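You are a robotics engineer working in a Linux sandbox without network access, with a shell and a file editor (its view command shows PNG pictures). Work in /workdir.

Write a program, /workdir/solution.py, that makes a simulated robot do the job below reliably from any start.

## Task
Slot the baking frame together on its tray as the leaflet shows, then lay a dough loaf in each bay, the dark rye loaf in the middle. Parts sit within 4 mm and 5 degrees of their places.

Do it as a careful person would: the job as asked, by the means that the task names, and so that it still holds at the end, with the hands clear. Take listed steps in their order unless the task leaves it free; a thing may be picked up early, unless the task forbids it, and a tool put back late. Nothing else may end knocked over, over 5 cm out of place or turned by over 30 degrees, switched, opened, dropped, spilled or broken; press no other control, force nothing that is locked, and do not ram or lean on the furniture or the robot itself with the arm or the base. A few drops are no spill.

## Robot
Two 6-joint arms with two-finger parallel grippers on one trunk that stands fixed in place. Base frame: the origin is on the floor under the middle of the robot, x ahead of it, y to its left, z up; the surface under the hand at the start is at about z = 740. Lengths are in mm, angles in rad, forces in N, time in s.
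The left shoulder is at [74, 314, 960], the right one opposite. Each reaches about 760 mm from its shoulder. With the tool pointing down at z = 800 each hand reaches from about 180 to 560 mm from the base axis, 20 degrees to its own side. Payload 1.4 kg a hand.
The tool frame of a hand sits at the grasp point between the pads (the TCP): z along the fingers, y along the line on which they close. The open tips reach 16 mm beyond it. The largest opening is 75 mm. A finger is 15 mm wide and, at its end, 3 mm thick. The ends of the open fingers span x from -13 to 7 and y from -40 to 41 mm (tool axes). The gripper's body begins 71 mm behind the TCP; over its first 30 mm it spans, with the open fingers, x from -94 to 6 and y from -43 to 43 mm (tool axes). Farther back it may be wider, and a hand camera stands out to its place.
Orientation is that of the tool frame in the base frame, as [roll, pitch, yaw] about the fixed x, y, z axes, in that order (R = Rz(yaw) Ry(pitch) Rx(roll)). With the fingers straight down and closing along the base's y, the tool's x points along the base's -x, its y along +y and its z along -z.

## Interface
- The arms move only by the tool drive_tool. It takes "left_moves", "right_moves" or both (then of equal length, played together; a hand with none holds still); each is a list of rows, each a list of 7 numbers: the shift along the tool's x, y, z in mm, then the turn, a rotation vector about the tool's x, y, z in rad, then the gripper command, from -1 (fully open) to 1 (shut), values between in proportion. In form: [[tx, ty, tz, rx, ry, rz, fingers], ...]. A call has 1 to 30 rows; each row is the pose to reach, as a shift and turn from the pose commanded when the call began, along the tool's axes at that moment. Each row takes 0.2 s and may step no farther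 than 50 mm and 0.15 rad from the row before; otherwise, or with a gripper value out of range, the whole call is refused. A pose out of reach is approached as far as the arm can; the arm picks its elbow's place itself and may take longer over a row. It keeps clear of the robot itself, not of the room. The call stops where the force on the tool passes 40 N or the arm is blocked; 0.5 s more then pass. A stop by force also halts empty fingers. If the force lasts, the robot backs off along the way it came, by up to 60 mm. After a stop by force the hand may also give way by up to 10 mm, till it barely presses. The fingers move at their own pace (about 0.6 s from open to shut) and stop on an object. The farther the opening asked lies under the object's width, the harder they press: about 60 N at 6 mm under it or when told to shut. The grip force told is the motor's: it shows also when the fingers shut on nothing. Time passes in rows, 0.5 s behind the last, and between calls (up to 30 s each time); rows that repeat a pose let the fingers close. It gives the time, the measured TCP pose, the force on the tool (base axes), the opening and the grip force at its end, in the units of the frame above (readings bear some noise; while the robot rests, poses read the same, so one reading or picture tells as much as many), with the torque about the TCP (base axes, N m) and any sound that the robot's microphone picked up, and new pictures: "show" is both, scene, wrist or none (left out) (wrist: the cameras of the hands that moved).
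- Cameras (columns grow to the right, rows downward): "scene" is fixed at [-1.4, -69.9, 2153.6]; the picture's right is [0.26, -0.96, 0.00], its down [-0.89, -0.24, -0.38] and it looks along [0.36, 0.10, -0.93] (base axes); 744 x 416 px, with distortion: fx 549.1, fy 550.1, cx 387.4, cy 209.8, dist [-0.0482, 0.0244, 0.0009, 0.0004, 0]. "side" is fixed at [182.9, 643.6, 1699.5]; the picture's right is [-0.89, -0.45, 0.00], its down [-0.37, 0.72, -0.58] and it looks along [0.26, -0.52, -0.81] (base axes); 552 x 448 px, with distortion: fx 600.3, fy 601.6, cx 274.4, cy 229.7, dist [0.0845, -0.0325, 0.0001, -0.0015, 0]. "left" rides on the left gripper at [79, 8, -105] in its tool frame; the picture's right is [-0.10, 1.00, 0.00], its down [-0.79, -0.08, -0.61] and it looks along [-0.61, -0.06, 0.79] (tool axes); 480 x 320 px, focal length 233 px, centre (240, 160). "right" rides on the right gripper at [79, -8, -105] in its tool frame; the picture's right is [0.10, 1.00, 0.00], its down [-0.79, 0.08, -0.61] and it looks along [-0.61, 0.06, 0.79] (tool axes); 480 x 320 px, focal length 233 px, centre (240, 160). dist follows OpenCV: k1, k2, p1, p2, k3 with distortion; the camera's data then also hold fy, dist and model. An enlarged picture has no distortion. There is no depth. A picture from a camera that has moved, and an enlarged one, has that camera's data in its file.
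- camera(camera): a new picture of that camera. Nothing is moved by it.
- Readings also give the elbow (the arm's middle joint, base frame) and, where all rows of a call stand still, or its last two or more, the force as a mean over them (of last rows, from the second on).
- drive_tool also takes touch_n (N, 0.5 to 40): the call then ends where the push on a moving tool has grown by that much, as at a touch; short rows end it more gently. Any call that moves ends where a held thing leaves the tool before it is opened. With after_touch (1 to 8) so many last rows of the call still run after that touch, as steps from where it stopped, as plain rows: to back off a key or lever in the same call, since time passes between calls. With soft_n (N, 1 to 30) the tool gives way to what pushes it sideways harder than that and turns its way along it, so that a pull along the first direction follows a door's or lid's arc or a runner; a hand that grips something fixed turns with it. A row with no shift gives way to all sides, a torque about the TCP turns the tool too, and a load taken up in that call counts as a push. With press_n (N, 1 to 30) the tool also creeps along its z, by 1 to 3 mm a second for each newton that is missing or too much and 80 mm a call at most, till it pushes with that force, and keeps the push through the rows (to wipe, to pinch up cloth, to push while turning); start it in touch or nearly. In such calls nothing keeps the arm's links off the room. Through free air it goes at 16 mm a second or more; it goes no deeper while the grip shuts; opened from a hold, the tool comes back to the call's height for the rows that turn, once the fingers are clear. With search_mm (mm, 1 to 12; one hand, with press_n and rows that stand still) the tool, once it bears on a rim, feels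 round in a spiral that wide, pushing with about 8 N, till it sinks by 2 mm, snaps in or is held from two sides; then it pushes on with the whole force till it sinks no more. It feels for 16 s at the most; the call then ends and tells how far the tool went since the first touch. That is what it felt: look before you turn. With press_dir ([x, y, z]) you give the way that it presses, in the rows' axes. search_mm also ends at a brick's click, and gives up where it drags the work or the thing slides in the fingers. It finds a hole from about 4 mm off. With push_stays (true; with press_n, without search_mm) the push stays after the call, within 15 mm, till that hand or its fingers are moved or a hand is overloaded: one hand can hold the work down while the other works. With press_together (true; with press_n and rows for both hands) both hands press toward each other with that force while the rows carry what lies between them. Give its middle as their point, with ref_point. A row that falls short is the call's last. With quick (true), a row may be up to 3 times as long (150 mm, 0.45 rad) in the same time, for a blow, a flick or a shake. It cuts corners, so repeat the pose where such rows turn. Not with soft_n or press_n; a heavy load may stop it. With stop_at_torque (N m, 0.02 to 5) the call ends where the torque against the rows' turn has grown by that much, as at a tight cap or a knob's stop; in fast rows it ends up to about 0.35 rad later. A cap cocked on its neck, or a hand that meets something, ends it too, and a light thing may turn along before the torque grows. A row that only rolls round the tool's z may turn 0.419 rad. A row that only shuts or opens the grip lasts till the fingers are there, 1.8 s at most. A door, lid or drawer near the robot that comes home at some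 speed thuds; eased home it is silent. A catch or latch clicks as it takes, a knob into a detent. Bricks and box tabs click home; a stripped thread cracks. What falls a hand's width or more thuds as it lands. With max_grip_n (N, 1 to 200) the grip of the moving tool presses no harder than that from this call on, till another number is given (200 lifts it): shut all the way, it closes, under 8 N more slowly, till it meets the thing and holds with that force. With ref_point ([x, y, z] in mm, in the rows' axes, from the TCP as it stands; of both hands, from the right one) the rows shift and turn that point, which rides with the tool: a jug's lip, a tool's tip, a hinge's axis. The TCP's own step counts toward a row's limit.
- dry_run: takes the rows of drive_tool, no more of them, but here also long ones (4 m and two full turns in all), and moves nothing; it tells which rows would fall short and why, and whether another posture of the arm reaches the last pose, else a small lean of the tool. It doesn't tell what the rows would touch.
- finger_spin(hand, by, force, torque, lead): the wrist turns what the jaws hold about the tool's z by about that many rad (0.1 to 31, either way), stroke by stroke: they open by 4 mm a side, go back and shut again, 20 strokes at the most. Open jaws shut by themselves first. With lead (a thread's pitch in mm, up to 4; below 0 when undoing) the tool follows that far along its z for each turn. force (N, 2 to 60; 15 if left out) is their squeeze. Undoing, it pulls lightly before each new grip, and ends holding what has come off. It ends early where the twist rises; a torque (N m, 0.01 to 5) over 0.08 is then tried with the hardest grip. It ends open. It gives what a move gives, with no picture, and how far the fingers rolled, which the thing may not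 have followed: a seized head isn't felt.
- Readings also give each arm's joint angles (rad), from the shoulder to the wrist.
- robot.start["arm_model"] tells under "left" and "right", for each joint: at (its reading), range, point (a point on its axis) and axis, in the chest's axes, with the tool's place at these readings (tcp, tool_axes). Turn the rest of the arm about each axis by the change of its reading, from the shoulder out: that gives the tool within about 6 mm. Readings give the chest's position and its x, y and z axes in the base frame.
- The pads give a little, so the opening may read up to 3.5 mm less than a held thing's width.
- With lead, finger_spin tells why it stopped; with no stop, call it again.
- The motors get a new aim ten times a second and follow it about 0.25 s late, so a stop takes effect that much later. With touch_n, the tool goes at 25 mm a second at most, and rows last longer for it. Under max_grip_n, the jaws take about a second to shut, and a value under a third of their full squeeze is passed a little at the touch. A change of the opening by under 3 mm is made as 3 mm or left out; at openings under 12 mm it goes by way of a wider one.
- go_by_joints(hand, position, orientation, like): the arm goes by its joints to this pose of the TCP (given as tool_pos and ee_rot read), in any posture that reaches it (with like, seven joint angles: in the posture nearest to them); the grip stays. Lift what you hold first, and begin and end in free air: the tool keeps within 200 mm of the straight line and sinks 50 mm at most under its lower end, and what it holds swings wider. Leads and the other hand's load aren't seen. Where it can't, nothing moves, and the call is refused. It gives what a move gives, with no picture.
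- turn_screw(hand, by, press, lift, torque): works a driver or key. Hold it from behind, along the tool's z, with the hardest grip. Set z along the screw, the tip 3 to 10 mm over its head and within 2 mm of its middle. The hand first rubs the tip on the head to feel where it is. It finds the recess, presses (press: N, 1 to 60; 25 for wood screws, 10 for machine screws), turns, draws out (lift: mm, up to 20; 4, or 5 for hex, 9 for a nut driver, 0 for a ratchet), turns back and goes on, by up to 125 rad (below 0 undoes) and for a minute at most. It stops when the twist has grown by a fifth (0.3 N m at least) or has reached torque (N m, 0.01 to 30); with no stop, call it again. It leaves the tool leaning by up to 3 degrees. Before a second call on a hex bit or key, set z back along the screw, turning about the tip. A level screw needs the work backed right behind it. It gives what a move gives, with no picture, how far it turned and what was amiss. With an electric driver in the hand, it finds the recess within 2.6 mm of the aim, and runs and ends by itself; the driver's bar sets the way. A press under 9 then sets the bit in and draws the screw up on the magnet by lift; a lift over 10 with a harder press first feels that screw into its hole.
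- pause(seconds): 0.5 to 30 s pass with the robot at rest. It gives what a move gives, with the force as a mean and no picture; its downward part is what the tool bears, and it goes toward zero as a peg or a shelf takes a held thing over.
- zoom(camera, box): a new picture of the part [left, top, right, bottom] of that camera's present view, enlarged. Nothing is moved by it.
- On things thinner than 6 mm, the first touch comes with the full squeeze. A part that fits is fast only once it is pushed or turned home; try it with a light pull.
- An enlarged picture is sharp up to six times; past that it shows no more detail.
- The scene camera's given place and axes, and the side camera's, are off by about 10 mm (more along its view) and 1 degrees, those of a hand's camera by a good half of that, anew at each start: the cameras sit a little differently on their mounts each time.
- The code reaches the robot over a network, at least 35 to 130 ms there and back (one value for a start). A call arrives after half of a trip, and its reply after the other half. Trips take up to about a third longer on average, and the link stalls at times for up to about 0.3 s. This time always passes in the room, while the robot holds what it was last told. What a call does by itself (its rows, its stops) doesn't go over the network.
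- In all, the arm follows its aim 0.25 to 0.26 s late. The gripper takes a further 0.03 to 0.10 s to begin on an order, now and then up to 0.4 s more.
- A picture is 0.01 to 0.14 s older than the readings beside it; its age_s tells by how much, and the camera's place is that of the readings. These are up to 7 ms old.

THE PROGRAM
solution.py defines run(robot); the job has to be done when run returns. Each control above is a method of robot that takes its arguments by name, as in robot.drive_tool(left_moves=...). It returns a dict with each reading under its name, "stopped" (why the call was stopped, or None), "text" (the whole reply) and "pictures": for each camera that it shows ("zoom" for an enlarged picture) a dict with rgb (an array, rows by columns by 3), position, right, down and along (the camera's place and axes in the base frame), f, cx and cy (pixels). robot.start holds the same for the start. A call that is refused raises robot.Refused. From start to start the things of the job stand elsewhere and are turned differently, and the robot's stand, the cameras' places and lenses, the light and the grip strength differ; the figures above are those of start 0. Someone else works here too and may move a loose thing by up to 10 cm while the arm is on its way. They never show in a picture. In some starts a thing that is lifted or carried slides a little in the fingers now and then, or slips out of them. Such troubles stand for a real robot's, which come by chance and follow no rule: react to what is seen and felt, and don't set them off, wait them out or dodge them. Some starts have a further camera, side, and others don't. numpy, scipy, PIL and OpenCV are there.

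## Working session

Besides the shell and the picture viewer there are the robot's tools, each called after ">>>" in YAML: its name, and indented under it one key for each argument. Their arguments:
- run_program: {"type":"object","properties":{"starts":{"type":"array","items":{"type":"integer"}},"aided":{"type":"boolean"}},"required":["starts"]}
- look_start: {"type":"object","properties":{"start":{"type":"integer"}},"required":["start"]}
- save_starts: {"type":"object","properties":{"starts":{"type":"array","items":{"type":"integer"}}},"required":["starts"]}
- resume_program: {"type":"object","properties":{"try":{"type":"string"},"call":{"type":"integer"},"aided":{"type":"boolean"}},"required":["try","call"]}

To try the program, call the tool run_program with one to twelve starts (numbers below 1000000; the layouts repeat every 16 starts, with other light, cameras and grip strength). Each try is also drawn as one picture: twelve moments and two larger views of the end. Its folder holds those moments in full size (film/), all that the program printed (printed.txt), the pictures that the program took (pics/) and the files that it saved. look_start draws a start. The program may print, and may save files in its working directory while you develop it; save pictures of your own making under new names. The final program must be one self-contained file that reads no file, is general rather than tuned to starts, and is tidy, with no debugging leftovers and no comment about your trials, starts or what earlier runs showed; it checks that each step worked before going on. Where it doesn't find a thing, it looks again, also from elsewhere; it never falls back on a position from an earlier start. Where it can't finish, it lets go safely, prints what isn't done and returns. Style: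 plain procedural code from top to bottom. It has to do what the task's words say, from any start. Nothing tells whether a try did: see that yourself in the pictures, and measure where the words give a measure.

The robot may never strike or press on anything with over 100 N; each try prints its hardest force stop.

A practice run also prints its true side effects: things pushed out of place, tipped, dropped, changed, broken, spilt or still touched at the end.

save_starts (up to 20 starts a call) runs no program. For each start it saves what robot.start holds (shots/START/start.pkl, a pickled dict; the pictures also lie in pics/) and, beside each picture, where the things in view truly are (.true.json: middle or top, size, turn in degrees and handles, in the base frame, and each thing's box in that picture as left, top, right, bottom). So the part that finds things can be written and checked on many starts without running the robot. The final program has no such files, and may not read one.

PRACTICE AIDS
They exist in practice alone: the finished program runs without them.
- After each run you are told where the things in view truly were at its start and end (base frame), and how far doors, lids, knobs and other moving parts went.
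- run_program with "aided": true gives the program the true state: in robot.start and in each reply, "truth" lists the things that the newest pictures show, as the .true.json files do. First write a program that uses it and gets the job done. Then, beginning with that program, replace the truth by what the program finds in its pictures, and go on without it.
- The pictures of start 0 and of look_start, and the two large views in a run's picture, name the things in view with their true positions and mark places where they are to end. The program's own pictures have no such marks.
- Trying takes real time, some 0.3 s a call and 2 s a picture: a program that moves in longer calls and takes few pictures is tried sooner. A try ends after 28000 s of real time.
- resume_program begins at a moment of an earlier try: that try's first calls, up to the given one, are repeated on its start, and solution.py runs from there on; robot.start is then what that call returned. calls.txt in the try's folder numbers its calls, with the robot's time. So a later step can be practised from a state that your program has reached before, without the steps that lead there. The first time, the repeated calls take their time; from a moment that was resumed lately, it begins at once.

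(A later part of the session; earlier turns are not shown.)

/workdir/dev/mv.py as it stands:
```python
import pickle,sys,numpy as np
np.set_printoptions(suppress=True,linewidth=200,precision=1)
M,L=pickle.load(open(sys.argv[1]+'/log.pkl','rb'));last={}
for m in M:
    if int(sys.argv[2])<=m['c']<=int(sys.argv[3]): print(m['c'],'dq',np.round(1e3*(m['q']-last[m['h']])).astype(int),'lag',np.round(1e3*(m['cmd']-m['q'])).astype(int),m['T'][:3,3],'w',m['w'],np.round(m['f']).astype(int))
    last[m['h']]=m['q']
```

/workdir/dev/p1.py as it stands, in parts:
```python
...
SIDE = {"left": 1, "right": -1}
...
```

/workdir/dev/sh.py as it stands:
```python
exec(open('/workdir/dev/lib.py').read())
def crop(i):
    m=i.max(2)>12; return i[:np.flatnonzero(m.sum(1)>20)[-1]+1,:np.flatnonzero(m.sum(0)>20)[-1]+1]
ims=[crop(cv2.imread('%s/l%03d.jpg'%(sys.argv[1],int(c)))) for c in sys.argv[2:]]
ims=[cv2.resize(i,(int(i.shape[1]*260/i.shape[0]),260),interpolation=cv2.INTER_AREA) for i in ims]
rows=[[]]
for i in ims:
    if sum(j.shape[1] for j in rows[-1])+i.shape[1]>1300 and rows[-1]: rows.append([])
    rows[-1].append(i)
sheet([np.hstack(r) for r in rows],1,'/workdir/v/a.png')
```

```bash
cd /workdir; cat > dev/lg.sh <<'E'
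# lg.sh RUN c0 c1 [all]
awk -v a=$2 -v b=$3 -v all=$4 '{c=substr($1,2)+0} c>=a && c<=b && (all!="" || $2!="look")' /workdir/runs/$1/log.txt | sed 's/-0\.00/0/g; s/0\.00/0/g' | cut -c1-170
E
sh dev/lg.sh 012_start17 0 260 | head -70; echo; sh dev/lg.sh 012_start9 0 190 | head -40
```

```text
c27 == long -63.5 R1(u-20 t-16)
c38 grip miss 0.6
c44 in hand [1.1 0.1 2.5 | -0.04 -0.25 0.02] w11.7
c53 z766 miss 2.6 [0.6 2.2 -2.9 | 0.05 -0.34 0.10]
c58 z766 miss 1.2 [-0.3 0.3 -0.6 | -0.42 -0.15 0.13]
c66 z747 miss 1.6 [-0.6 0.7 -0.6 | -0.13 -0.10 -0.22]
c76 z747 miss 1.9 [-0.4 -1.4 -0.2 | -0.80 -0.16 0.16]
c82 z747 miss 1.0 [-0.2 -0.2 -0.2 | -0.38 -0.21 -0.27]
c88 left at [-0.5 0.4 3.7 | 0.12 0.55 -0.23]
c88 == long -63.5 R0(u-0 t-0)
c99 grip miss 1.3
c105 in hand [1.5 -0.2 0.7 | 0.18 -0.78 0.06] w11.7
c111 z766 miss 2.0 [1.2 0.6 -1.7 | 0.37 0.25 0.26]
c118 z747 miss 1.1 [-0.6 0.2 -0.4 | -0.07 0.29 0.24]
c124 left at [-0.3 0.7 4.8 | -0.17 0.05 0.33]
c124 == long -63.5 R0(u-0 t-0)
c137 grip miss 1.1
c143 in hand [2.7 -0.1 1.4 | 0.20 -1.46 0.01] w11.7
c148 z766 miss 0.6 [-0.2 -0.4 -0.3 | -0.07 -0.02 -0.05]
c157 z747 miss 1.1 [-0.6 -0.6 1.5 | -0.09 0.11 0.07]
c163 left at [-0.7 -0.5 0.0 | 0 0 0.09]
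c163 == long 63.5 L6(u20 t24 l18)
c178 grip miss 2.5
c184 stray long 7/444 -> 62/429 [1.3 19.6 -0.0 | 0 0 -0.40]
c184 PUT FAILED
c190 stray long 63/421 -> 62/421 [-0.0 0.0 0.0 | 0 0 -0.02]
c190 PUT FAILED
c195 stray long 65/430 -> 63/430 [-0.2 0.0 0.0 | 0 0 -0.03]
c195 PUT FAILED
c198 SEARCH
c204 lost long 0.48 130/386
c204 == long -63.5 R0(u-0 t-0)
c209 SEARCH
c215 lost long 0.47 127/386
c215 == long -63.5 R0(u-0 t-0)
c220 SEARCH
c226 lost long 0.47 126/386
c226 == long -63.5 R0(u-0 t-0)
c231 SEARCH
c237 lost long 0.48 124/386
c237 == long -63.5 R0(u-0 t-0)
c242 SEARCH
c248 lost long 0.48 126/386
c248 == long -63.5 R0(u-0 t-0)
c253 SEARCH
c259 lost long 0.48 127/386
c259 FINAL l(-0.2 19.6 -0.2) l(inf inf inf) c(inf inf inf) c(inf inf inf) c(inf inf inf) c(inf inf inf) w(inf inf inf) r(inf inf inf) w(inf inf inf)

c29 == long -63.5 R18(u20 t42 l-36)
c41 grip miss 1.9
c47 in hand [0.4 0.2 -0.3 | -0.12 0.82 0.79] w11.7
c54 z766 miss 1.8 [-0.3 0.8 -3.6 | 0.41 -0.22 -0.14]
c61 z747 miss 1.0 [0.2 0.5 -1.3 | 0.06 -0.65 0.14]
c67 left at [0.2 0.5 0.0 | 0 0 0.19]
c67 == long 63.5 L19(u70 t32 l36)
c82 grip miss 2.8
c88 stray long 19/410 -> 63/405 [0.8 11.0 -0.0 | 0 0 0.64]
c88 PUT FAILED
c94 stray long 56/400 -> 54/399 [0.6 0.2 0.0 | 0 0 -0.04]
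c94 PUT FAILED
c99 stray long 52/399 -> 48/399 [-0.4 0.2 0.0 | 0 0 -0.08]
c99 PUT FAILED
c101 SEARCH
c107 lost long 0.37 147/405
c107 lost long 0.78 158/432
c107 == long -63.5 R5(u20 t42)
c112 SEARCH
c118 lost long 0.37 142/405
c118 == long -63.5 R5(u20 t42)
c123 SEARCH
c129 lost long 0.36 140/405
c129 == long -63.5 R5(u20 t42)
c134 SEARCH
c140 lost long 0.35 139/405
c140 == long -63.5 R5(u20 t42)
c145 SEARCH
c151 lost long 0.35 142/405
c151 == long -63.5 R5(u20 t42)
c156 SEARCH
c162 lost long 0.37 142/405
c162 == long -63.5 R5(u20 t42)
c167 SEARCH
c173 lost long 0.36 140/405
c173 == long -63.5 R5(u20 t42)
c178 SEARCH
c184 lost long 0.36 144/405
c184 FINAL l(2.8 19.0 0.7) l(3.9 6.4 0.7) c(inf inf inf) c(inf inf inf) c(inf inf inf) c(inf inf inf) w(inf inf inf) r(inf inf inf) w(inf inf inf)
```

```bash
cd /workdir && sh dev/lg.sh 012_start17 163 185 1; python dev/mv.py runs/012_start17 164 184; python dev/sh.py runs/012_start17 168 184 2>&1 | tail -1
```

```text
c163   look 396/397 495/524 319/324 r d[0.0 -0.0 -0.3 | -0.05 0.03 0] l:0.95
c163 left at [-0.7 -0.5 0.0 | 0 0 0.09]
c163 == long 63.5 L6(u20 t24 l18)
c170   look 308/312 444/454 264/279 l d[-0.2 0.9 -0.6 | -0.01 0.08 0.07] l:0.95
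c172   look 272/291 l d[-0.4 0.6 -0.0 | -0.05 0.02 -0.06]
c174   look 226/268 l d[0.1 0.3 0.1 | 0 0.04 -0.01]
c178 grip miss 2.5
c184   look 328/433 334/562 96/286 l d[0.4 -0.3 0.1 | 0.11 0.04 -0.11] l:0.88
c184 stray long 7/444 -> 62/429 [1.3 19.6 -0.0 | 0 0 -0.40]
c184 PUT FAILED
164 dq [-1496  -713   552   164    13  -588] lag [ -7  15 -22  19   7 -10] [ 189.  -512.5  960.9] w 31.6 [-2  4 -3]
165 dq [-115   65 -115   54    3  -28] lag [ -6  15 -19  12   5 -10] [ 171.3 -540.4  970.5] w 31.6 [-2  4 -2]
166 dq [-1407   481  -198  -719  -165  -546] lag [ -3  19 -21  -7 -16 -27] [491.3 145.  862.1] w 37.1 [-8  3 -1]
167 dq [ -56  252 -344   46 -100 -287] lag [ -3  30 -31  22 -17 -11] [548.   76.9 847.3] w 37.1 [-10   5   0]
171 dq [-12  65 -33 -33 -10  14] lag [ -4  31 -31  -6 -13   9] [551.8  65.9 826.5] w 37.1 [-9  6  1]
173 dq [ -22  173 -147  -35    7   25] lag [ -7  24 -13 -14   8   8] [568.3  43.9 782.7] w 37.1 [-11   7   2]
175 dq [-3 -1  0 23 14 -2] lag [-8  1 -5  9 11  1] [565.3  46.6 781.7] w 37.1 [-4  3  0]
176 dq [ -5   0  -1   3  13 -10] lag [ -7   0  -4   0  11 -12] [565.   46.1 781.7] w 37.1 [-3  2  0]
177 dq [ 1  0  0  0 -5  1] lag [ -1   0  -5 -13 -12  14] [565.3  46.3 782. ] w 37.1 [-8  3  0]
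178 dq [ 0  0  0  0 -2 -1] lag [  0   0  -5   3 -18 -14] [565.2  45.8 782.2] w 37.1 [ 2 -2 -1]
179 dq [ 0  0  0  0 -1 -4] lag [  0   0  -5   3 -17 -10] [565.5  45.8 782.3] w 11.7 [ 3 -1  0]
180 dq [   5  -60 -157  249    0   -2] lag [  0 -47 -21  -2  -5 -11] [561.2  48.2 845.1] w 11.7 [ 0  0 -6]
181 dq [-438 -371  602 -100  -23  493] lag [ -7 -35  -1   8   4  12] [311.3 -52.3 849.2] w 11.7 [ 5 -6 -2]
AttributeError: 'NoneType' object has no attribute 'max'
```

View /workdir/v/a.png

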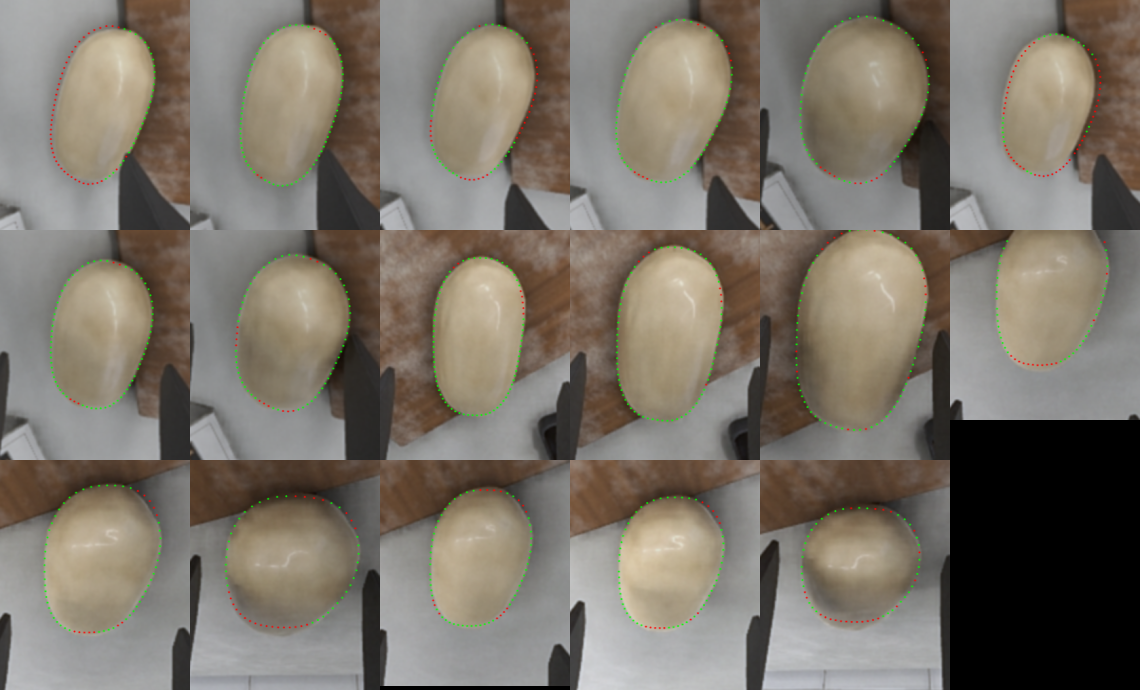

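```bash
cd /workdir && python dev/sh.py runs/012_start17 174 184 2>&1 | tail -1;  python dev/mv.py runs/012_start9 82 86; sh dev/lg.sh 012_start11 0 900 | grep -v "grip miss" | cut -c1-110
```

```text
82 dq [  0   3  -5   2 -11  -9] lag [  0  -1  -1 -13  -9  -8] [695.8 126.4 778.1] w 51.0 [-5  1  0]
83 dq [ -1  -7  14 -13   0  -3] lag [  0   5 -15   0  -9  -5] [696.4 125.8 778.1] w 11.7 [ 4 -1  0]
84 dq [   1  -33 -148  233    0    0] lag [ -1  -4 -44  11  -4  -1] [689.  128.2 823. ] w 11.7 [-3  0 -2]
85 dq [ -92 -683 1022  311  -92  -30] lag [ -5 -29 -24  14 -28  11] [421.7 130.3 845.2] w 11.7 [ 1  0 -4]
c27 == long -63.5 R0(u-0 t-0)
c41 stray tray 98/266 -> 181/261 [0.0 5.9 0.0 | 0 0 0.05]
c41 in hand [-0.7 -0.1 -0.3 | 0.01 0.52 0.15] w11.8
c48 z766 miss 2.1 [-1.1 1.1 -3.6 | 0.34 0.15 0.07]
c54 z747 miss 1.0 [-0.3 -0.1 -0.2 | -0.21 -0.18 -0.27]
c60 left at [-0.3 0.1 0.0 | 0 0 -0.20]
c60 == long 63.5 R3(u20 t24 l-6)
c77 in hand [3.5 -0.2 -3.1 | 0.14 1.50 -0.10] w11.6
c82 z766 miss 1.3 [-0.2 0.9 1.4 | -0.21 0.28 0.01]
c88 z747 miss 0.9 [0.2 0.3 0.0 | -0.19 -0.01 0.16]
c94 left at [-0.9 -0.1 0.0 | 0 0 0.23]
c94 == cross -132.0 R4(u5 t8 l12)
c110 in hand [-2.0 -0.1 1.2 | 0.45 0.44 0.02] w11.5
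c115 z805 miss 1.4 [-0.1 -0.5 -0.2 | 0.30 0.28 -0.34]
c120 z778 miss 0.6 [0.5 -0.1 0.5 | -0.01 -0.26 -0.05]
c124 seated [-0.8 -0.4 2.0 | -0.09 0.40 -0.22]
c130 left at [0.5 0.1 0.0 | 0 0 -0.04]
c130 == cross -44.0 L1(u20 t8)
c146 in hand [-0.4 -0.1 0.3 | 0.02 -0.33 -0.07] w11.5
c150 z805 miss 0.7 [0.3 0.3 1.4 | 0.14 -0.10 -0.14]
c156 z778 miss 0.5 [0.2 0.1 0.2 | 0.07 0.13 -0.28]
c160 seated [0.4 -0.1 0.6 | -0.05 -0.09 0.10]
c166 left at [0.1 0.2 -0.0 | 0 0 0.04]
c166 == cross 44.0 L0(u20 t-0)
c180 in hand [-0.5 -0.0 0.7 | 0.10 -0.18 -0.16] w11.5
c185 z805 miss 1.1 [0.1 -0.4 -1.8 | 0.05 -0.18 0.27]
c190 z778 miss 0.7 [-0.4 -0.3 -1.2 | 0.09 -0.01 0.06]
c194 seated [0.0 -0.4 0.1 | -0.17 -0.11 0.03]
c200 left at [0.9 -0.3 0.0 | 0 0 0.05]
c200 == cross 132.0 L0(u20 t-0)
c215 in hand [0.4 0.1 2.4 | 0 0.24 -0.12] w11.5
c221 z805 miss 0.9 [-0.7 0.6 -0.6 | 0.30 0.15 0.03]
c228 z778 miss 0.6 [-0.1 0.2 -1.1 | 0.41 0.23 -0.08]
c232 seated [-0.6 0.7 0.7 | 0.45 0.35 -0.08]
c238 left at [0.4 -0.7 0.0 | 0 0 0.19]
c238 == white 88.0 R0(u4 t-0)
c253 in hand [0.2 -0.1 0.8 | 0.02 2.74 0.29] w44.6
c257 z785 miss 1.1 [-0.5 -0.8 0.7 | -0.16 -0.43 0.05]
c262 z755 miss 1.1 [-0.8 0.6 0.0 | 0.16 0.02 0.06]
c265 bed [1.7 -0.2 -0.0 | 0 0 3.28] 0.88
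c269 bed [0.4 -0.0 -0.0 | 0 0 2.68] 0.88
c274 left at [-0.7 0.7 -0.0 | 0 0 3.11]
c274 == rye 0.0 X
c280 == detour R6(u-12 t-16 l6 s) (485.0 -155.0 740.0) yaw 135.00 tilt 0.0 0.0
c294 in hand [3.6 0.0 -10.6 | -0.01 -15.00 1.16] w42.4
c305 z744 miss 8.5 [1.0 8.1 -2.9 | 1.88 -0.43 -0.23]
c315 z744 miss 10.3 [6.9 7.2 -5.3 | 2.04 -2.15 0.29]
c325 z744 miss 11.1 [6.0 9.1 -3.2 | 2.65 -1.61 0.21]
c331 left at [-5.8 -11.9 -4.2 | -7.94 -1.63 4.63]
c331 == rye 0.0 R0(u4 t-0)
c347 stray tray 121/236 -> 184/241 [-0.1 -1.7 0.0 | 0 0 0.11]
c347 stray long 109/248 -> 167/210 [6.9 0.0 0.0 | -0.05 0.01 -0.02]
c347 stray cross 138/271 -> 222/259 [1.1 2.1 -0.0 | 0 -0.01 2.30]
c347 stray cross 91/215 -> 145/201 [-0.6 -3.4 -0.0 | -0.01 0.01 3.17]
c347 stray cross 103/201 -> 160/204 [-0.3 -3.9 -0.0 | -0.01 0 2.83]
c347 stray cross 142/255 -> 217/256 [0.1 2.1 -0.0 | 0 0 3.10]
c347 in hand [2.1 0.0 3.1 | -0.01 0 0.99] w45.5
c352 z787 miss 1.4 [0.6 1.0 1.9 | 0.31 -0.44 0.01]
c359 z757 miss 2.2 [-0.3 1.9 -0.9 | 0.18 0.06 -0.30]
c364 z757 miss 1.3 [0.6 1.0 -1.0 | -0.15 -0.06 -0.06]
c367 bed [0.5 0.4 0.0 | 0 0 -4.84] 0.69
c372 left at [0.8 0.6 -0.0 | 0 0 -3.71]
c372 == nudge R0(u4 t-0)[0.8 0.6 -0.0 | 0 0 -3.71]
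c383 bed [1.2 0.3 -0.0 | 0 0 -1.55] 0.69
c388 == white -88.0 R0(u4 t-0)
c405 in hand [1.1 -0.0 -1.5 | 0.02 2.17 0.85] w45.8
c410 z782 miss 0.4 [0.3 -0.1 0.1 | -0.11 -0.14 -0.03]
c416 z752 miss 0.3 [0.1 -0.2 -0.5 | -0.11 -0.24 -0.07]
c419 bed [2.7 -0.6 -0.0 | 0 0 1.31] 0.88
c425 bed [0.8 0.0 -0.0 | 0 0 1.38] 0.90
c430 left at [0.9 1.0 -0.0 | 0 0 0.69]
c435 FINAL l(5.4 -0.6 0.8) l(2.0 -0.9 0.7) c(-1.7 -2.0 2.1) c(-0.6 -3.7 1.6) c(0.6 -2.5 1.5) c(1.9 -2.2 2.0) w
```

View /workdir/v/a.png

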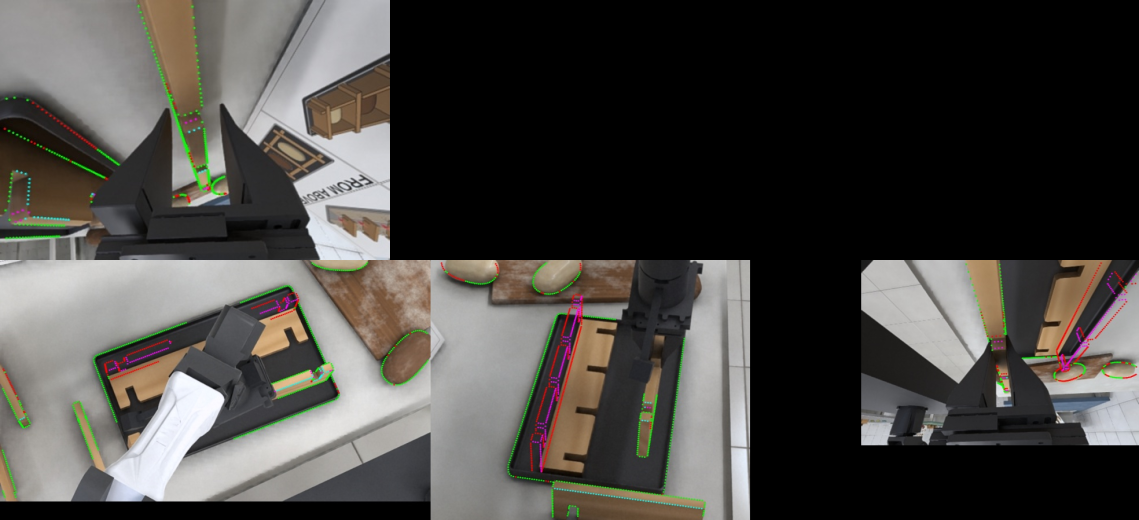

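```bash
cd /workdir && sh dev/lg.sh 012_start2 0 900 | grep -v "grip miss\|z[0-9]* miss [01]\.\|seated\|in hand.*w11" | cut -c1-130 | tail -42;  sh dev/lg.sh 012_start28 0 900 | grep -v "grip miss\|z[0-9]* miss [01]\.\|seated\|in hand.*w11" | cut -c1-110 | head -60
```

```text
c59 z747 miss 2.4 [-0.6 2.0 -0.9 | 0.05 0.11 0.14]
c77 left at [-0.2 -1.0 0.0 | 0 0 -0.41]
c77 == long -63.5 L3(u-0 t32)
c107 z766 miss 3.7 [-1.0 2.6 -1.6 | 0.81 0.33 -0.34]
c128 left at [0.2 0.3 0.0 | 0 0 -0.13]
c128 == long 63.5 R13(u20 t16 l-36)
c170 left at [-0.1 0.9 0.0 | 0 0 0.14]
c170 == cross -132.0 L5(u20 t42)
c184 STOPPED stopped in row 8 (left hand): the held thing left the tool; the commanded pose is now the measured one
c186 DROPPED width 0.0
c189 SEARCH
c195 == cross -132.0 L5(u20 t42)
c234 left at [0.2 0.6 0.0 | 0 0 -0.15]
c234 == cross -44.0 L1(u20 t16)
c279 left at [0.4 0.4 -0.0 | 0 0 -0.09]
c279 == cross 44.0 L0(u20 t-0)
c318 left at [-0.0 -0.0 0.0 | 0 0 0.17]
c318 == cross 132.0 L0(u20 t8)
c354 left at [-0.2 -0.7 -0.0 | 0 0 -0.05]
c354 == white 88.0 R3(u10 t32)
c377 in hand [-6.5 0.0 -0.6 | 0.01 2.75 -0.18] w46.4
c388 z792 miss 4.1 [-2.4 2.3 -0.3 | -0.02 -0.66 0.51]
c419 bed [0.4 1.0 0.0 | 0 0 -0.12] 0.58
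c424 left at [0.1 2.4 -0.0 | 0 0 0.93]
c424 == rye 0.0 R1(u7 t16)
c441 in hand [-0.1 -0.0 -1.8 | 0 -0.02 -0.11] w45.1
c452 z785 miss 5.1 [-3.9 2.3 -1.4 | -0.07 -0.18 0.52]
c462 z785 miss 2.8 [-1.5 1.5 -2.0 | -0.31 -0.77 0.17]
c493 z755 miss 3.0 [-1.3 2.0 0.9 | -0.08 -0.42 0.39]
c506 bed [3.0 -2.2 -0.0 | 0 0 3.14] 0.75
c509 STOPPED stopped in row 1 (right hand): the held thing left the tool; the commanded pose is now the measured one
c511 bed [5.1 -1.3 0.0 | 0 0 3.36] 0.76
c517 bed [4.8 -1.8 0.0 | 0 0 5.18] 0.37
c522 left at [0.1 13.5 0.0 | 0 0 4.54]
c522 == nudge L1(u7 t16)[0.1 13.5 0.0 | 0 0 4.54]
c522 == nudge L1(u7 t16)[0.1 13.5 0.0 | 0 0 4.54]
c522 == nudge L1(u7 t16)[0.1 13.5 0.0 | 0 0 4.54]
c522 == nudge L1(u7 t16)[0.1 13.5 0.0 | 0 0 4.54]
c522 == nudge L1(u7 t16)[0.1 13.5 0.0 | 0 0 4.54]
c522 == nudge L1(u7 t16)[0.1 13.5 0.0 | 0 0 4.54]
c522 == nudge L1(u7 t16)[0.1 13.5 0.0 | 0 0 4.54]
c525 FINAL l(1.5 0.4 -0.4) l(2.1 0.7 -0.4) c(1.4 -1.1 -0.2) c(1.0 -1.7 -0.5) c(-0.0 -1.9 -0.3) c(0.2 -2.1 -0.3) w(1.3 0.1 0.2) r(0
c28 == long -63.5 R7(u-20 t-16 l18)
c54 z766 miss 2.4 [-1.7 0.7 -4.2 | -0.02 0.48 -0.08]
c79 left at [0.5 -0.0 0.0 | 0 0 0.12]
c79 == long 63.5 R10(u20 t16 l-36)
c123 left at [0.6 0.1 0.0 | 0 -0.01 0.07]
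c123 == cross -132.0 R8(u20 t42 l12)
c146 z805 miss 2.0 [0.0 1.3 -1.5 | 0.39 -0.44 -0.38]
c150 z805 miss 2.0 [0.2 1.5 -1.6 | 0.48 -0.50 -0.24]
c169 left at [0.0 -0.2 0.0 | 0 0 -0.06]
c169 == cross -44.0 L4(u40 t32)
c195 z805 miss 4.9 [2.3 3.0 -3.5 | 0.32 -0.35 -0.72]
c206 z805 miss 2.1 [1.1 -1.3 -3.0 | -0.39 0.22 -0.07]
c224 left at [0.2 0.5 -0.0 | 0 0 0.01]
c224 == cross 44.0 L1(u40 t16)
c262 left at [-0.1 -0.2 0.0 | 0 0 0.03]
c262 == cross 132.0 L0(u20 t8)
c280 stray long 192/328 -> 290/322 [-10.4 0.0 -0.1 | 0.03 0.02 -0.01]
c280 stray cross 56/188 -> 173/180 [0.7 5.8 -0.0 | 0 0 -3.88]
c280 stray cross 67/228 -> 170/217 [0.5 5.4 -0.0 | 0 0.01 -4.03]
c280 stray cross 83/264 -> 198/253 [-0.3 -5.5 -0.0 | 0 0 -4.04]
c291 stray tray 62/280 -> 186/276 [-9.6 -1.5 0.0 | 0 0 -1.46]
c291 stray long 174/307 -> 257/340 [-11.8 -0.2 -0.0 | 0 0 -0.23]
c291 stray long 212/361 -> 335/365 [-8.5 0.0 -0.1 | 0.02 0.02 -0.05]
c291 stray cross 34/192 -> 148/183 [1.7 10.1 0.0 | 0 0 -1.54]
c291 stray cross 41/211 -> 184/209 [-0.7 10.0 0.0 | 0 0 -1.50]
c291 stray cross 53/256 -> 240/274 [4.0 -10.4 0.0 | 0 0 -1.07]
c291 z805 miss 31.1 [-10.6 24.9 -4.4 | 2.87 1.08 2.72]
c301 stray tray 85/270 -> 215/271 [-7.3 -0.7 0.0 | 0 0 -1.14]
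c301 stray long 194/337 -> 291/329 [-8.4 -0.1 -0.0 | 0 0 -0.15]
c301 stray long 200/336 -> 301/337 [-5.1 -0.0 -0.0 | 0 0 -0.06]
c301 stray cross 38/195 -> 183/200 [1.3 7.0 -0.0 | 0 0 -1.30]
c301 stray cross 61/219 -> 170/219 [-0.5 5.2 -0.0 | 0 0 -1.42]
c301 stray cross 97/238 -> 178/249 [1.8 -3.1 0.0 | 0 0 -1.84]
c301 z805 miss 11.1 [-5.6 6.1 -0.2 | -0.25 -1.46 1.40]
c306 z805 miss 2.0 [1.0 -1.3 -0.3 | -1.05 -1.26 -0.28]
c318 PUT FAILED
c351 left at [-0.1 -0.3 0.0 | 0 0 0]
c351 == drag L1(u20 t16)[-7.1 3.2 0.0 | 0 0 -3.65]
c373 stray cross 92/203 -> 197/204 [-0.1 -0.6 -0.0 | -0.01 0 2.69]
c373 stray cross 117/202 -> 204/220 [1.7 -0.2 -0.0 | -0.01 0 2.50]
c373 stray cross 124/251 -> 254/278 [-3.5 0.5 -0.0 | 0 -0.01 2.58]
c373 z746 miss 2.3 [0.6 0.0 -0.2 | 0.73 1.31 -0.32]
c399 == white 88.0 R1(u7 t16)
c419 in hand [-3.1 -0.0 -3.3 | 0 1.31 -0.95] w45.2
c425 stray tray 134/220 -> 144/226 [0.5 -4.3 -0.0 | 0 0 -0.34]
c432 bed [2.6 -0.3 -0.0 | 0 0 2.53] 0.74
c437 bed [-0.0 -0.2 -0.0 | 0 0 1.11] 0.85
c442 left at [-2.5 -0.4 -0.0 | 0 0 -0.33]
c442 == rye 0.0 R0(u4 t-0)
c458 stray cross 96/163 -> 126/172 [-5.0 0.0 -0.0 | -0.01 0 0.21]
c458 stray cross 94/183 -> 174/198 [-6.5 -0.0 0.0 | 0 0 0.04]
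c458 in hand [1.2 -0.0 -2.7 | 0 0.54 0.71] w45.0
c471 stray cross 95/163 -> 158/169 [4.0 -0.0 -0.0 | 0 0 0.03]
c481 bed [2.8 -0.5 -0.0 | 0 0 4.94] 0.73
c487 bed [1.6 -1.0 -0.0 | 0 0 5.54] 0.72
c492 left at [3.4 1.2 -0.0 | 0 0 2.02]
c492 == nudge R0(u6 t8)[3.4 1.2 -0.0 | 0 0 2.02]
c501 bed [2.1 -1.3 -0.0 | 0 0 2.30] 0.71
c504 STOPPED stopped in row 4 (right hand): the held thing left the tool; the commanded pose is now the measur
c506 bed [2.1 -0.1 -0.0 | 0 0 -1.01] 0.71
```

```bash
cd /workdir && python dev/mv.py runs/012_start2 436 466; python dev/mv.py runs/012_start2 502 520; python dev/mv.py runs/012_start2 183 188; echo; python dev/mv.py runs/012_start28 275 290
```

```text
436 dq [-1 -1  0 -2  0  0] lag [-17  -2 -10   7   6  -2] [ 408.9 -282.1  775.9] w 45.1 [1 2 0]
437 dq [   5 -165  -82  244    0    0] lag [-10 -16 -32  19   6  -3] [ 405.2 -280.8  845.9] w 45.1 [-1  0 -6]
438 dq [  689   497  -792   253  -405 -1601] lag [ -9  23 -27  15   3 -12] [416.7  21.8 837.9] w 45.1 [-7 -7 -2]
442 dq [  -4   16   78 -115    3    0] lag [-15  23  -8  -2  17  13] [419.8  21.9 812.2] w 45.1 [0 1 1]
443 dq [  4  -2   1  -3 -14   0] lag [ -9  -3 -15  -6  -1   0] [420.7  21.7 812.8] w 45.1 [ 1  1 -2]
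444 dq [ 2 -1  1 -2 -6  0] lag [ -7  -4 -15   8  -4   0] [420.7  21.9 812.8] w 45.1 [ 4  2 -1]
445 dq [-2  0  4  0  0  0] lag [-14  -5 -18   6   7   0] [420.3  20.5 811.8] w 45.1 [ 4  2 -1]
446 dq [  2   0   2 -14  -5   0] lag [ -7  -4 -16   3  -2   0] [422.3  22.7 811.8] w 45.1 [ 5  3 -1]
447 dq [-6 -8  0  7 14  7] lag [-16 -31 -14  20  21   9] [422.1  22.2 815. ] w 45.1 [ 5  5 -4]
448 dq [ 6  0  1  1 -7 -3] lag [-11  -4 -14  23  -3 -14] [421.1  23.  814.7] w 45.1 [4 2 0]
449 dq [-5  2 -2  7 12  0] lag [-18  -6 -12  19  20  -1] [419.8  21.7 813.9] w 45.1 [ 1  3 -1]
453 dq [-4  0  0  0 -2  0] lag [-18  -4 -14  -9  10  -1] [420.9  20.9 814.1] w 45.1 [ 0  0 -2]
454 dq [  5  -1   2  -9 -10   0] lag [-10  -3 -15  -6  -1  -1] [421.8  22.  814.3] w 45.1 [ 0  0 -1]
455 dq [  5   0   1   0 -11  -4] lag [-10  -3 -15   6   0 -13] [421.4  22.5 814.3] w 45.1 [ 2  2 -2]
456 dq [-6  0  0  1 13  0] lag [-18  -4 -13   5  20  -1] [421.3  22.3 814.3] w 45.1 [ 4  4 -1]
457 dq [ 0  1  0 -5 -2  0] lag [-19  -4 -13  -5  12  -1] [422.3  22.9 814.2] w 45.1 [ 2  2 -1]
458 dq [0 0 0 7 0 0] lag [-18  -3 -14  16  10  -1] [421.5  21.9 814.3] w 45.1 [ 0  1 -2]
459 dq [ 0  0  0 -2  0  0] lag [-18  -4 -14  -7  10  -1] [421.7  22.1 814.3] w 45.1 [ 1  1 -2]
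463 dq [0 0 0 0 0 0] lag [-18  -4 -14  -9   9  -1] [421.5  22.2 814.2] w 45.1 [ 0  1 -2]
464 dq [0 0 0 0 0 2] lag [-18  -4 -14 -10  10  -3] [421.5  22.2 814.2] w 45.1 [ 1  1 -2]
465 dq [  5   0   1  -2 -11 -11] lag [-10  -4 -15   6  -1  -6] [421.5  22.7 814. ] w 45.1 [ 1 -1 -1]
466 dq [-5  0  3 -1 11 13] lag [-17  -4 -17   5  20   7] [421.5  22.1 813.6] w 45.1 [ 4  5 -1]
504 dq [ 0  0  0  0 -3  0] lag [-11  -1 -16   7   4 -10] [422.1  21.6 787.5] w 56.1 [0 0 0]
505 dq [-1  0  0  0 -2 -3] lag [-10   0 -16   7   6  -7] [422.6  21.2 787.7] w 55.9 [3 2 0]
507 dq [ 1 -1 -2  1  0  0] lag [-11   0 -14   6   6  -7] [422.4  21.4 788.1] w 38.2 [-1 -2  1]
508 dq [  5  -6   2  -5 -14   0] lag [-10   4 -16  -8   2   1] [423.   22.2 789.7] w 34.0 [0 0 1]
509 dq [ 1 -1 -2  0 -2  0] lag [-28  -1 -13 -10  46   1] [423.5  22.8 790.7] w 28.2 [-1  0  2]
510 dq [-1 -1  0  2  0  0] lag [ 1  1  0 -2  0  0] [423.8  22.2 791.3] w 56.2 [0 0 1]
512 dq [ 1 -8  1 -1 -1  0] lag [ 0  9 -1  0  1  0] [424.8  24.1 795.7] w 0.0 [2 1 2]
513 dq [-12   1  -6   2  15   7] lag [-13  -3  -9 -17  -4  14] [427.6  22.4 796.4] w 0.0 [-2  1  1]
514 dq [ 0 -1  0  1  0 -2] lag [ -5  -1 -14 -11 -13   3] [427.6  22.5 796.8] w 0.0 [-2 -1  0]
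515 dq [0 0 0 0 0 0] lag [ -5  -2 -14 -10 -14   1] [427.7  22.5 796.9] w 0.0 [-1 -2  0]
516 dq [ -2   0  -3 -12  -3   0] lag [ -3  -2 -11   2 -11   1] [431.2  23.9 797.9] w 55.6 [-2 -3 -1]
518 dq [ 15 -95   6 102   2 -16] lag [  6 -35   2   3  -5 -10] [416.9  22.5 839.1] w 55.6 [ 3  1 -3]
519 dq [-4  1 -1  0  1  0] lag [ -1  -3 -13   6  10   1] [417.6  21.8 838.8] w 55.6 [1 2 0]
183 dq [-1 -1  1 -1  1  0] lag [-4 -8 -3 12  8  1] [460.  364.  780.5] w 11.5 [0 1 0]
184 dq [   1 -163  -49  197   -1    2] lag [ -2 -79 -48 105  -1  -4] [462.6 364.8 837.6] w 0.0 [0 0 0]
185 dq [1 0 0 0 0 0] lag [-1  0  0  0  0  0] [462.5 365.1 837.5] w 0.0 [0 1 0]
186 dq [-1110   619 -1232   881   735  1077] lag [ -7  21 -10   3  16   9] [ 418.1 -112.8  862. ] w 0.0 [-7 13 -1]
187 dq [-2  0  0  0  5  3] lag [ -6  21 -10   3  11   6] [ 417.9 -113.   862.4] w 12.0 [-6 10 -1]
188 dq [ -59 -110   44  103   26   65] lag [ -6 -33  10  13  12   8] [ 382.2 -115.1  900.9] w 12.0 [ 6 -9  0]

275 dq [0 0 0 0 0 0] lag [ 1 24 -6 20  1 11] [480.3 334.9 780.1] w 11.5 [-3  0  3]
276 dq [  -1 -112 -125  242    0    0] lag [  2 -33 -17   9   1   0] [478.  334.2 855.7] w 11.5 [ 1  0 -3]
277 dq [-604  211 -373  181   16   73] lag [-22  31 -39   5 -31  -8] [462.4  67.2 853.7] w 11.5 [-11   9  -2]
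281 dq [ -38 -135  260 -211   86  -22] lag [-25 -38  -3 -61 -46 -27] [456.6  69.9 849.4] w 11.5 [12 -3 -1]
282 dq [ -3  -1   0 -10  -2 -11] lag [-27 -43 -10 -67 -67 -23] [458.1  67.7 850. ] w 11.5 [ 7 -1 -3]
283 dq [ 0 -2  1 -3  0 -7] lag [-28 -46 -10 -69 -78 -20] [458.8  67.5 850.7] w 11.5 [ 6  0 -3]
284 dq [-1  2  1 -2  0  0] lag [-28 -11 -11 -72 -82 -21] [458.7  67.3 849.7] w 11.5 [-2  5 -3]
285 dq [ 0 -2 -2  1  0 -3] lag [-27 -50  -8 -74 -85 -21] [459.2  66.9 851.2] w 11.5 [ 5  2 -4]
286 dq [ 0  2  1 -4 -5  1] lag [-28 -12 -10 -70 -79  -7] [459.4  66.2 850.2] w 11.5 [-1  5 -2]
287 dq [ 0  0  0 -1  0  0] lag [-28 -10 -10 -71 -79  -6] [459.5  65.9 850.2] w 11.5 [ 0  5 -1]
288 dq [ -3   1   0 -14  -7   0] lag [-25 -11 -10 -57 -71  -6] [461.1  61.8 849.9] w 11.5 [ 1  4 -2]
```

```bash
cd /workdir && sh dev/lg.sh 012_start28 262 291 1 | cut -c1-130; python dev/sh.py runs/012_start28 280 291; python - <<'E'
import cv2
a=cv2.imread('/workdir/v/a.png');print(a.shape)
E
```

```text
c262   look 442/459 789/865 545/587 l d[0.8 0.0 0.8 | 0.03 0.09 0] c:0.94
c262 left at [-0.1 -0.2 0.0 | 0 0 0.03]
c262 == cross 132.0 L0(u20 t8)
c266   look 66/68 288/288 91/93 l d[0.0 -1.1 -0.3 | -0.02 -0.04 0.05] c:0.98
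c268   look 100/101 l d[0.1 -0.2 -0.2 | -0.07 -0.02 0.04]
c272   look 109/126 l d[0.2 -0.2 0.1 | 0.04 -0.02 -0.01]
c274 grip miss 1.2
c280   look 454/706 547/857 260/403 l d[-1.8 1.8 0.2 | -0.06 -0.17 -0.17] c:0.96
c280 stray long 192/328 -> 290/322 [-10.4 0.0 -0.1 | 0.03 0.02 -0.01]
c280 stray cross 56/188 -> 173/180 [0.7 5.8 -0.0 | 0 0 -3.88]
c280 stray cross 67/228 -> 170/217 [0.5 5.4 -0.0 | 0 0.01 -4.03]
c280 stray cross 83/264 -> 198/253 [-0.3 -5.5 -0.0 | 0 0 -4.04]
c280 in hand [-5.9 0.1 -10.7 | -0.16 7.92 -0.13] w11.5
c291   look 300/673 361/841 224/421 l d[0.5 -0.8 -0.0 | 0.19 -0.04 -0.15]
c291 stray tray 62/280 -> 186/276 [-9.6 -1.5 0.0 | 0 0 -1.46]
c291 stray long 174/307 -> 257/340 [-11.8 -0.2 -0.0 | 0 0 -0.23]
c291 stray long 212/361 -> 335/365 [-8.5 0.0 -0.1 | 0.02 0.02 -0.05]
c291 stray cross 34/192 -> 148/183 [1.7 10.1 0.0 | 0 0 -1.54]
c291 stray cross 41/211 -> 184/209 [-0.7 10.0 0.0 | 0 0 -1.50]
c291 stray cross 53/256 -> 240/274 [4.0 -10.4 0.0 | 0 0 -1.07]
c291 z805 miss 31.1 [-10.6 24.9 -4.4 | 2.87 1.08 2.72]
(520, 1139, 3)
```

View /workdir/v/a.png

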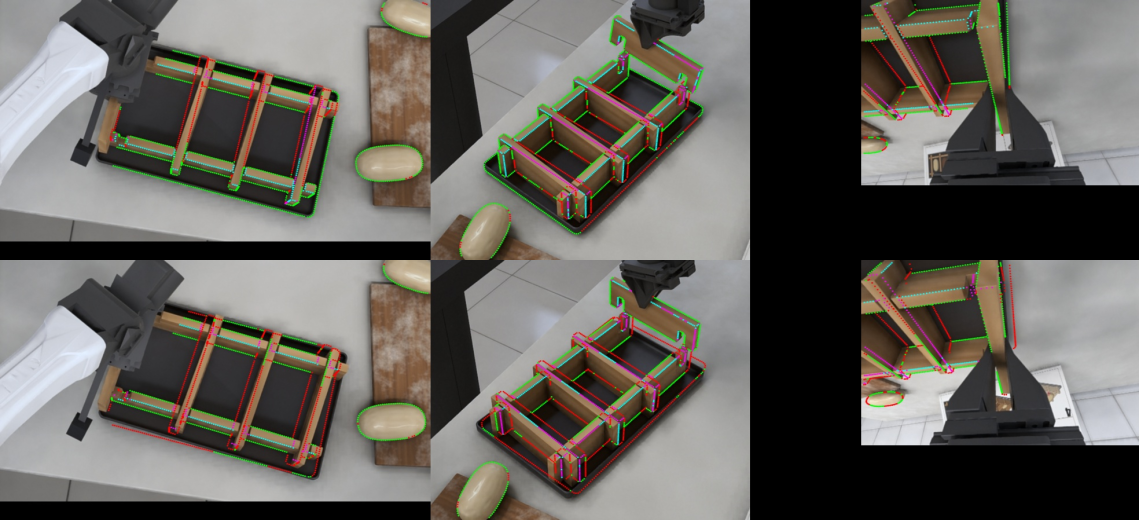

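```bash
cd /workdir; sh dev/lg.sh 012_start0 0 900 | grep -v "grip miss\|z[0-9]* miss [01]\.\|seated\|stray cross" | cut -c1-125 | head -64; sh dev/lg.sh 012_start28 506 560 | grep -v "stray cross" | cut -c1-100
```

```text
c29 == long -63.5 L8(u-20 t-16 l-18)
c51 in hand [-2.6 0.2 1.9 | -0.21 3.57 -0.28] w11.7
c71 z747 miss 3.0 [-0.6 2.3 -2.4 | 0.71 0.12 -0.20]
c85 left at [-0.2 -0.7 0.0 | 0 0 0.24]
c85 == long 63.5 L10(u20 t24 l30)
c103 in hand [1.1 -0.0 -1.3 | 0.07 -1.14 0.11] w11.5
c122 left at [-0.4 0.8 0.0 | 0 0 -0.18]
c122 == cross -132.0 L3(u20 t32)
c140 in hand [0.3 -0.0 -0.9 | -0.05 0.23 0.03] w11.5
c147 z805 miss 2.0 [0.1 -1.4 -2.5 | -0.34 -0.10 -0.36]
c169 left at [-0.1 0.7 -0.0 | 0 0 -0.07]
c169 == cross -44.0 L1(u20 t16)
c186 in hand [-4.4 0.1 -5.0 | -0.06 3.46 -0.20] w11.5
c208 left at [0.2 0.5 0.0 | 0 0 -0.02]
c208 == cross 44.0 L0(u20 t8)
c225 in hand [-2.4 0.0 -4.3 | -0.03 3.49 -0.18] w11.5
c249 left at [0.2 0.2 0.0 | 0 0 -0.03]
c249 == cross 132.0 L0(u20 t-0)
c268 in hand [-2.8 0.1 -1.0 | -0.05 0.06 -0.24] w11.5
c290 left at [0.1 -0.4 0.0 | 0 0 0.03]
c290 == drag R0(u20 t-0)[-1.3 2.0 0.0 | 0.02 -0.01 0.43]
c311 z746 miss 2.0 [0.8 -1.5 -1.7 | 0.13 0.23 0.03]
c337 == white 88.0 R3(u10 t32)
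c353 in hand [-0.1 0.1 -5.4 | -0.01 0.06 -0.57] w45.1
c369 z756 miss 2.3 [1.9 -0.6 -0.9 | 0.08 0.19 0.14]
c381 bed [0.5 1.5 -0.0 | 0 0 0.87] 0.61
c386 left at [3.0 1.9 -0.0 | 0 0 3.68]
c386 == nudge L0(u6 t8)[3.0 1.9 -0.0 | 0 0 3.68]
c396 bed [3.4 -0.8 -0.0 | 0 0 0.65] 0.80
c402 bed [1.7 -1.3 -0.0 | 0 0 -0.56] 0.81
c407 bed [0.2 -0.9 -0.0 | 0 0 -0.81] 0.77
c412 == rye 0.0 R1(u7 t16)
c431 in hand [2.1 0.2 1.9 | -0.03 -4.54 0.25] w44.9
c451 bed [2.9 -1.9 -0.0 | 0 0 0.13] 0.64
c454 STOPPED stopped in row 1 (right hand): the held thing left the tool; the commanded pose is now the measured one
c456 bed [4.6 -2.6 0.0 | 0 0 -5.66] 0.83
c462 bed [3.3 -2.2 0.0 | 0 0 -1.19] 0.72
c470 left at [2.6 -4.3 0.0 | 0 0 2.92]
c470 == white -88.0 R6(u24 t42)
c481 SEARCH
c486 == white -88.0 R7(u12 t42)
c506 in hand [-0.3 -0.1 -1.7 | 0.02 -2.33 -1.23] w43.7
c520 stray white 15/34 -> 22/38 [2.4 -0.0 7.0 | 0 5.09 0.80]
c520 z765 miss 8.1 [3.3 0.2 5.6 | 0.15 5.53 0.82]
c530 stray white 15/35 -> 21/39 [0.8 -0.0 6.9 | 0 8.06 0.22]
c530 z765 miss 9.4 [0.2 -0.5 7.4 | -0.88 10.48 0.29]
c540 stray white 14/46 -> 15/29 [-2.9 -0.0 -12.8 | 0.01 -7.37 1.20]
c540 z765 miss 2.2 [-0.8 -1.4 1.6 | -3.58 2.33 0.17]
c543 bed [-1.0 -0.7 0.0 | 0 0 1.28] 0.64
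c548 left at [-1.4 -2.6 -0.0 | 0 0 1.48]
c553 == nudge L0(u6 t8)[-7.2 -2.1 -0.0 | 0 0 -5.11]
c568 bed [-5.8 -1.6 0.0 | 0 0 -6.94] 0.76
c574 bed [-7.1 -2.2 -0.0 | 0 0 -4.61] 0.83
c580 bed [-6.9 -2.0 -0.0 | 0 0 -4.91] 0.83
c582 STOPPED stopped in row 4 (left hand): the force on the tool passed its limit at 71 N (the readings are from after the st
c588 == nudge L0(u6 t8)[-6.6 -1.3 -0.0 | 0 0 -1.09]
c602 bed [-5.4 0.3 -0.0 | 0 0 -1.05] 0.86
c604 STOPPED stopped in row 4 (left hand): the held thing left the tool; the commanded pose is now the measured one
c606 bed [-6.4 2.2 -0.0 | 0 0 -1.03] 0.90
c612 bed [-6.6 2.2 -0.0 | 0 0 0.70] 0.90
c621 == nudge L0(u6 t8)[-6.7 1.9 -0.0 | 0 0 -1.17]
c634 bed [-7.8 1.7 -0.0 | 0 0 0.76] 0.91
c638 STOPPED stopped in row 4 (left hand): the held thing left the tool; the commanded pose is now the measured one
c640 bed [-3.1 1.9 -0.0 | 0 0 -1.38] 0.84
c506 bed [2.1 -0.1 -0.0 | 0 0 -1.01] 0.71
c512 bed [2.0 -13.0 -0.0 | 0 0 0] 0.79
c522 == nudge R0(u6 t8)[3.9 -4.3 -0.0 | 0 0 -1.06]
c533 bed [-0.0 -1.2 -0.0 | 0 0 2.00] 0.73
c538 == nudge R1(u7 t16)[-5.8 0.6 -0.0 | 0 0 -1.09]
c549 bed [-5.2 0.7 -0.0 | 0 0 -0.91] 0.88
c550 STOPPED stopped in row 7 (right hand): the held thing left the tool; the commanded pose is now 
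c555 bed [-6.4 -3.6 -0.0 | 0 0 -1.45] 0.88
```

```bash
cd /workdir; cat > dev/b3.py <<'E'
exec(open('/workdir/dev/lib.py').read())
np.set_printoptions(precision=0)
st=pickle.load(open('shots/0/start.pkl','rb'))
for run in sys.argv[1:]:
    M,L=pickle.load(open(run+'/log.pkl','rb'))
    for h in SIDE:
        ms=[m for m in M if m['h']==h];R=[]
        for a,b in zip(ms,ms[1:]): R.append((b['c'],*(b['q']-a['q'])*1e3,*(b['cmd']-b['q'])*1e3))
        R=np.array(R)
        if len(R)<20: continue
        for part in np.array_split(R,max(1,len(R)//70)):
            o=''
            for j in range(6):
                p=part[(part[:,1+j]>3),7+j];n=part[(part[:,1+j]<-3),7+j]
                o+='  %4.0f±%2.0f'%((np.median(p)+np.median(n))/2,(np.median(p)-np.median(n))/2)
            print(run[5:],h[0],'c%d-%d'%(part[0,0],part[-1,0]),o)
E
python dev/b3.py runs/012_start2 runs/012_start0 runs/012_start28 runs/012_start11 runs/012_start17 runs/011_start1 2>/dev/null; python - <<'E'
import pickle,numpy as np
M,L=pickle.load(open('/workdir/runs/012_start2/log.pkl','rb'));last=None
for m in M:
    if m['h']=='right':
        if last is not None and abs(m['q']-last).max()>.3: print(m['c'],np.round(1e3*(m['q']-last)).astype(int),np.round(1e3*(m['cmd']-m['q'])).astype(int))
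        last=m['q']
E
```

```text
012_start2 l c2-355      0± 6    -5±23    -3±13    -3± 9    -1±11    -1± 9
012_start2 r c4-397     -2± 3    -4±26   -13± 4    -1±12     3±11    -0±11
012_start2 r c398-525    -13± 3    -1±26   -15± 8     7±11     9±10    -0±10
012_start0 l c2-155      0± 7    -3±22    -6±11    -2±10    -1±11     0±10
012_start0 l c156-405      0± 5    -3±26    -6±11    -1± 8    -1±10    -1± 9
012_start0 l c406-649     -4± 7    18±14     2± 1    -4± 8    -1±11     3±10
012_start0 l c650-796     -3± 5     9±12     4± 2     1± 7    -0±10     1±11
012_start0 r c4-454      0± 6    -6±21    -3±13    -4± 8    -2±12     1± 8
012_start0 r c455-699      0± 7    -9±18     0± 7    -6±14    -1±14     1± 9
012_start28 l c2-288     -1± 5    -5±26    -8±10    -3±12     2±12    -1± 9
012_start28 l c292-647      0± 5    -7±27    -9±13     3±11     0±12     0±11
012_start28 l c648-740      0± 6     6±20     0± 9     2±10    -1±14     0±10
012_start28 r c4-416     -0± 6    -4±23    -6±11    -2±11    -0±10     0±10
012_start28 r c420-562      1± 4     4±17    -5±11     2±11     1±11     1± 9
012_start28 r c563-778      3± 5    15±12   -10±-6     6± 9     1±11    -1± 9
012_start11 l c2-239     -1± 6    -1±21    -5±12     0±11     1± 6     1± 8
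012_start11 r c4-291      0± 5    -3±18    -4±11    -1±10     1± 9    -0± 8
012_start11 r c295-431      0± 5    -6±22    -4± 9     1± 9     8±16    -0± 9
012_start17 l c2-200     -1± 4    -5±27    -9±12    -0±11    -1±11    -1±10
012_start17 r c4-255     -0± 6    -3±22    -7±10     0± 9     1± 8     1±10
011_start1 l c2-313      1± 4    -4±23    -3±14    -3±11     1±12    -1± 8
011_start1 r c4-451      1± 6    -2±23    -3±11    -4±10     1± 8    -0± 9
4 [-609   20   89 -104   18  -77] [  1  12 -10 -14   5 -15]
19 [1541  296 -161 -349   -9 -387] [  5  18 -14   8  11   9]
22 [ -45  506 -826  484  147  986] [ -5  23 -17  12   9  14]
24 [ -128  -143   287   -33  -147 -1538] [ -7 -35  20 -16  -7  -8]
26 [ 411 -563  837 -720   27  608] [  6 -22  14 -17   5  11]
28 [-372  688 -754   61  390 1084] [ -5  20 -10  11  12  11]
78 [-1500  -788   671   378  -539  -728] [ -3  16 -17  14  -8 -15]
131 [1370  415  -53 -908   78  681] [  3  22 -24 -17  13  24]
132 [  61  341 -449   -9  152  410] [  5  24 -17  13   8  11]
141 [  26  329 -414   93  -28  -19] [  7  29 -20  14 -13 -13]
149 [ 330 -618  883  183   44 -541] [  3 -33   4   1  12 -14]
171 [-1613  -557   276   457  -264  -503] [ -4  13 -14  20  -9 -10]
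356 [ 826  738 -642  -33  545 1309] [ -8  43 -40  39  20  26]
373 [ 1032   -51   162  -576  -986 -2482] [ -9  26 -26 -13 -11 -13]
425 [-973 -440  648   90  698 1812] [-18  30 -13  19  17  11]
438 [  689   497  -792   253  -405 -1601] [ -9  23 -27  15   3 -12]
524 [-1774  -637   454   455   179   995] [ -2  13 -19  14  10  11]
```

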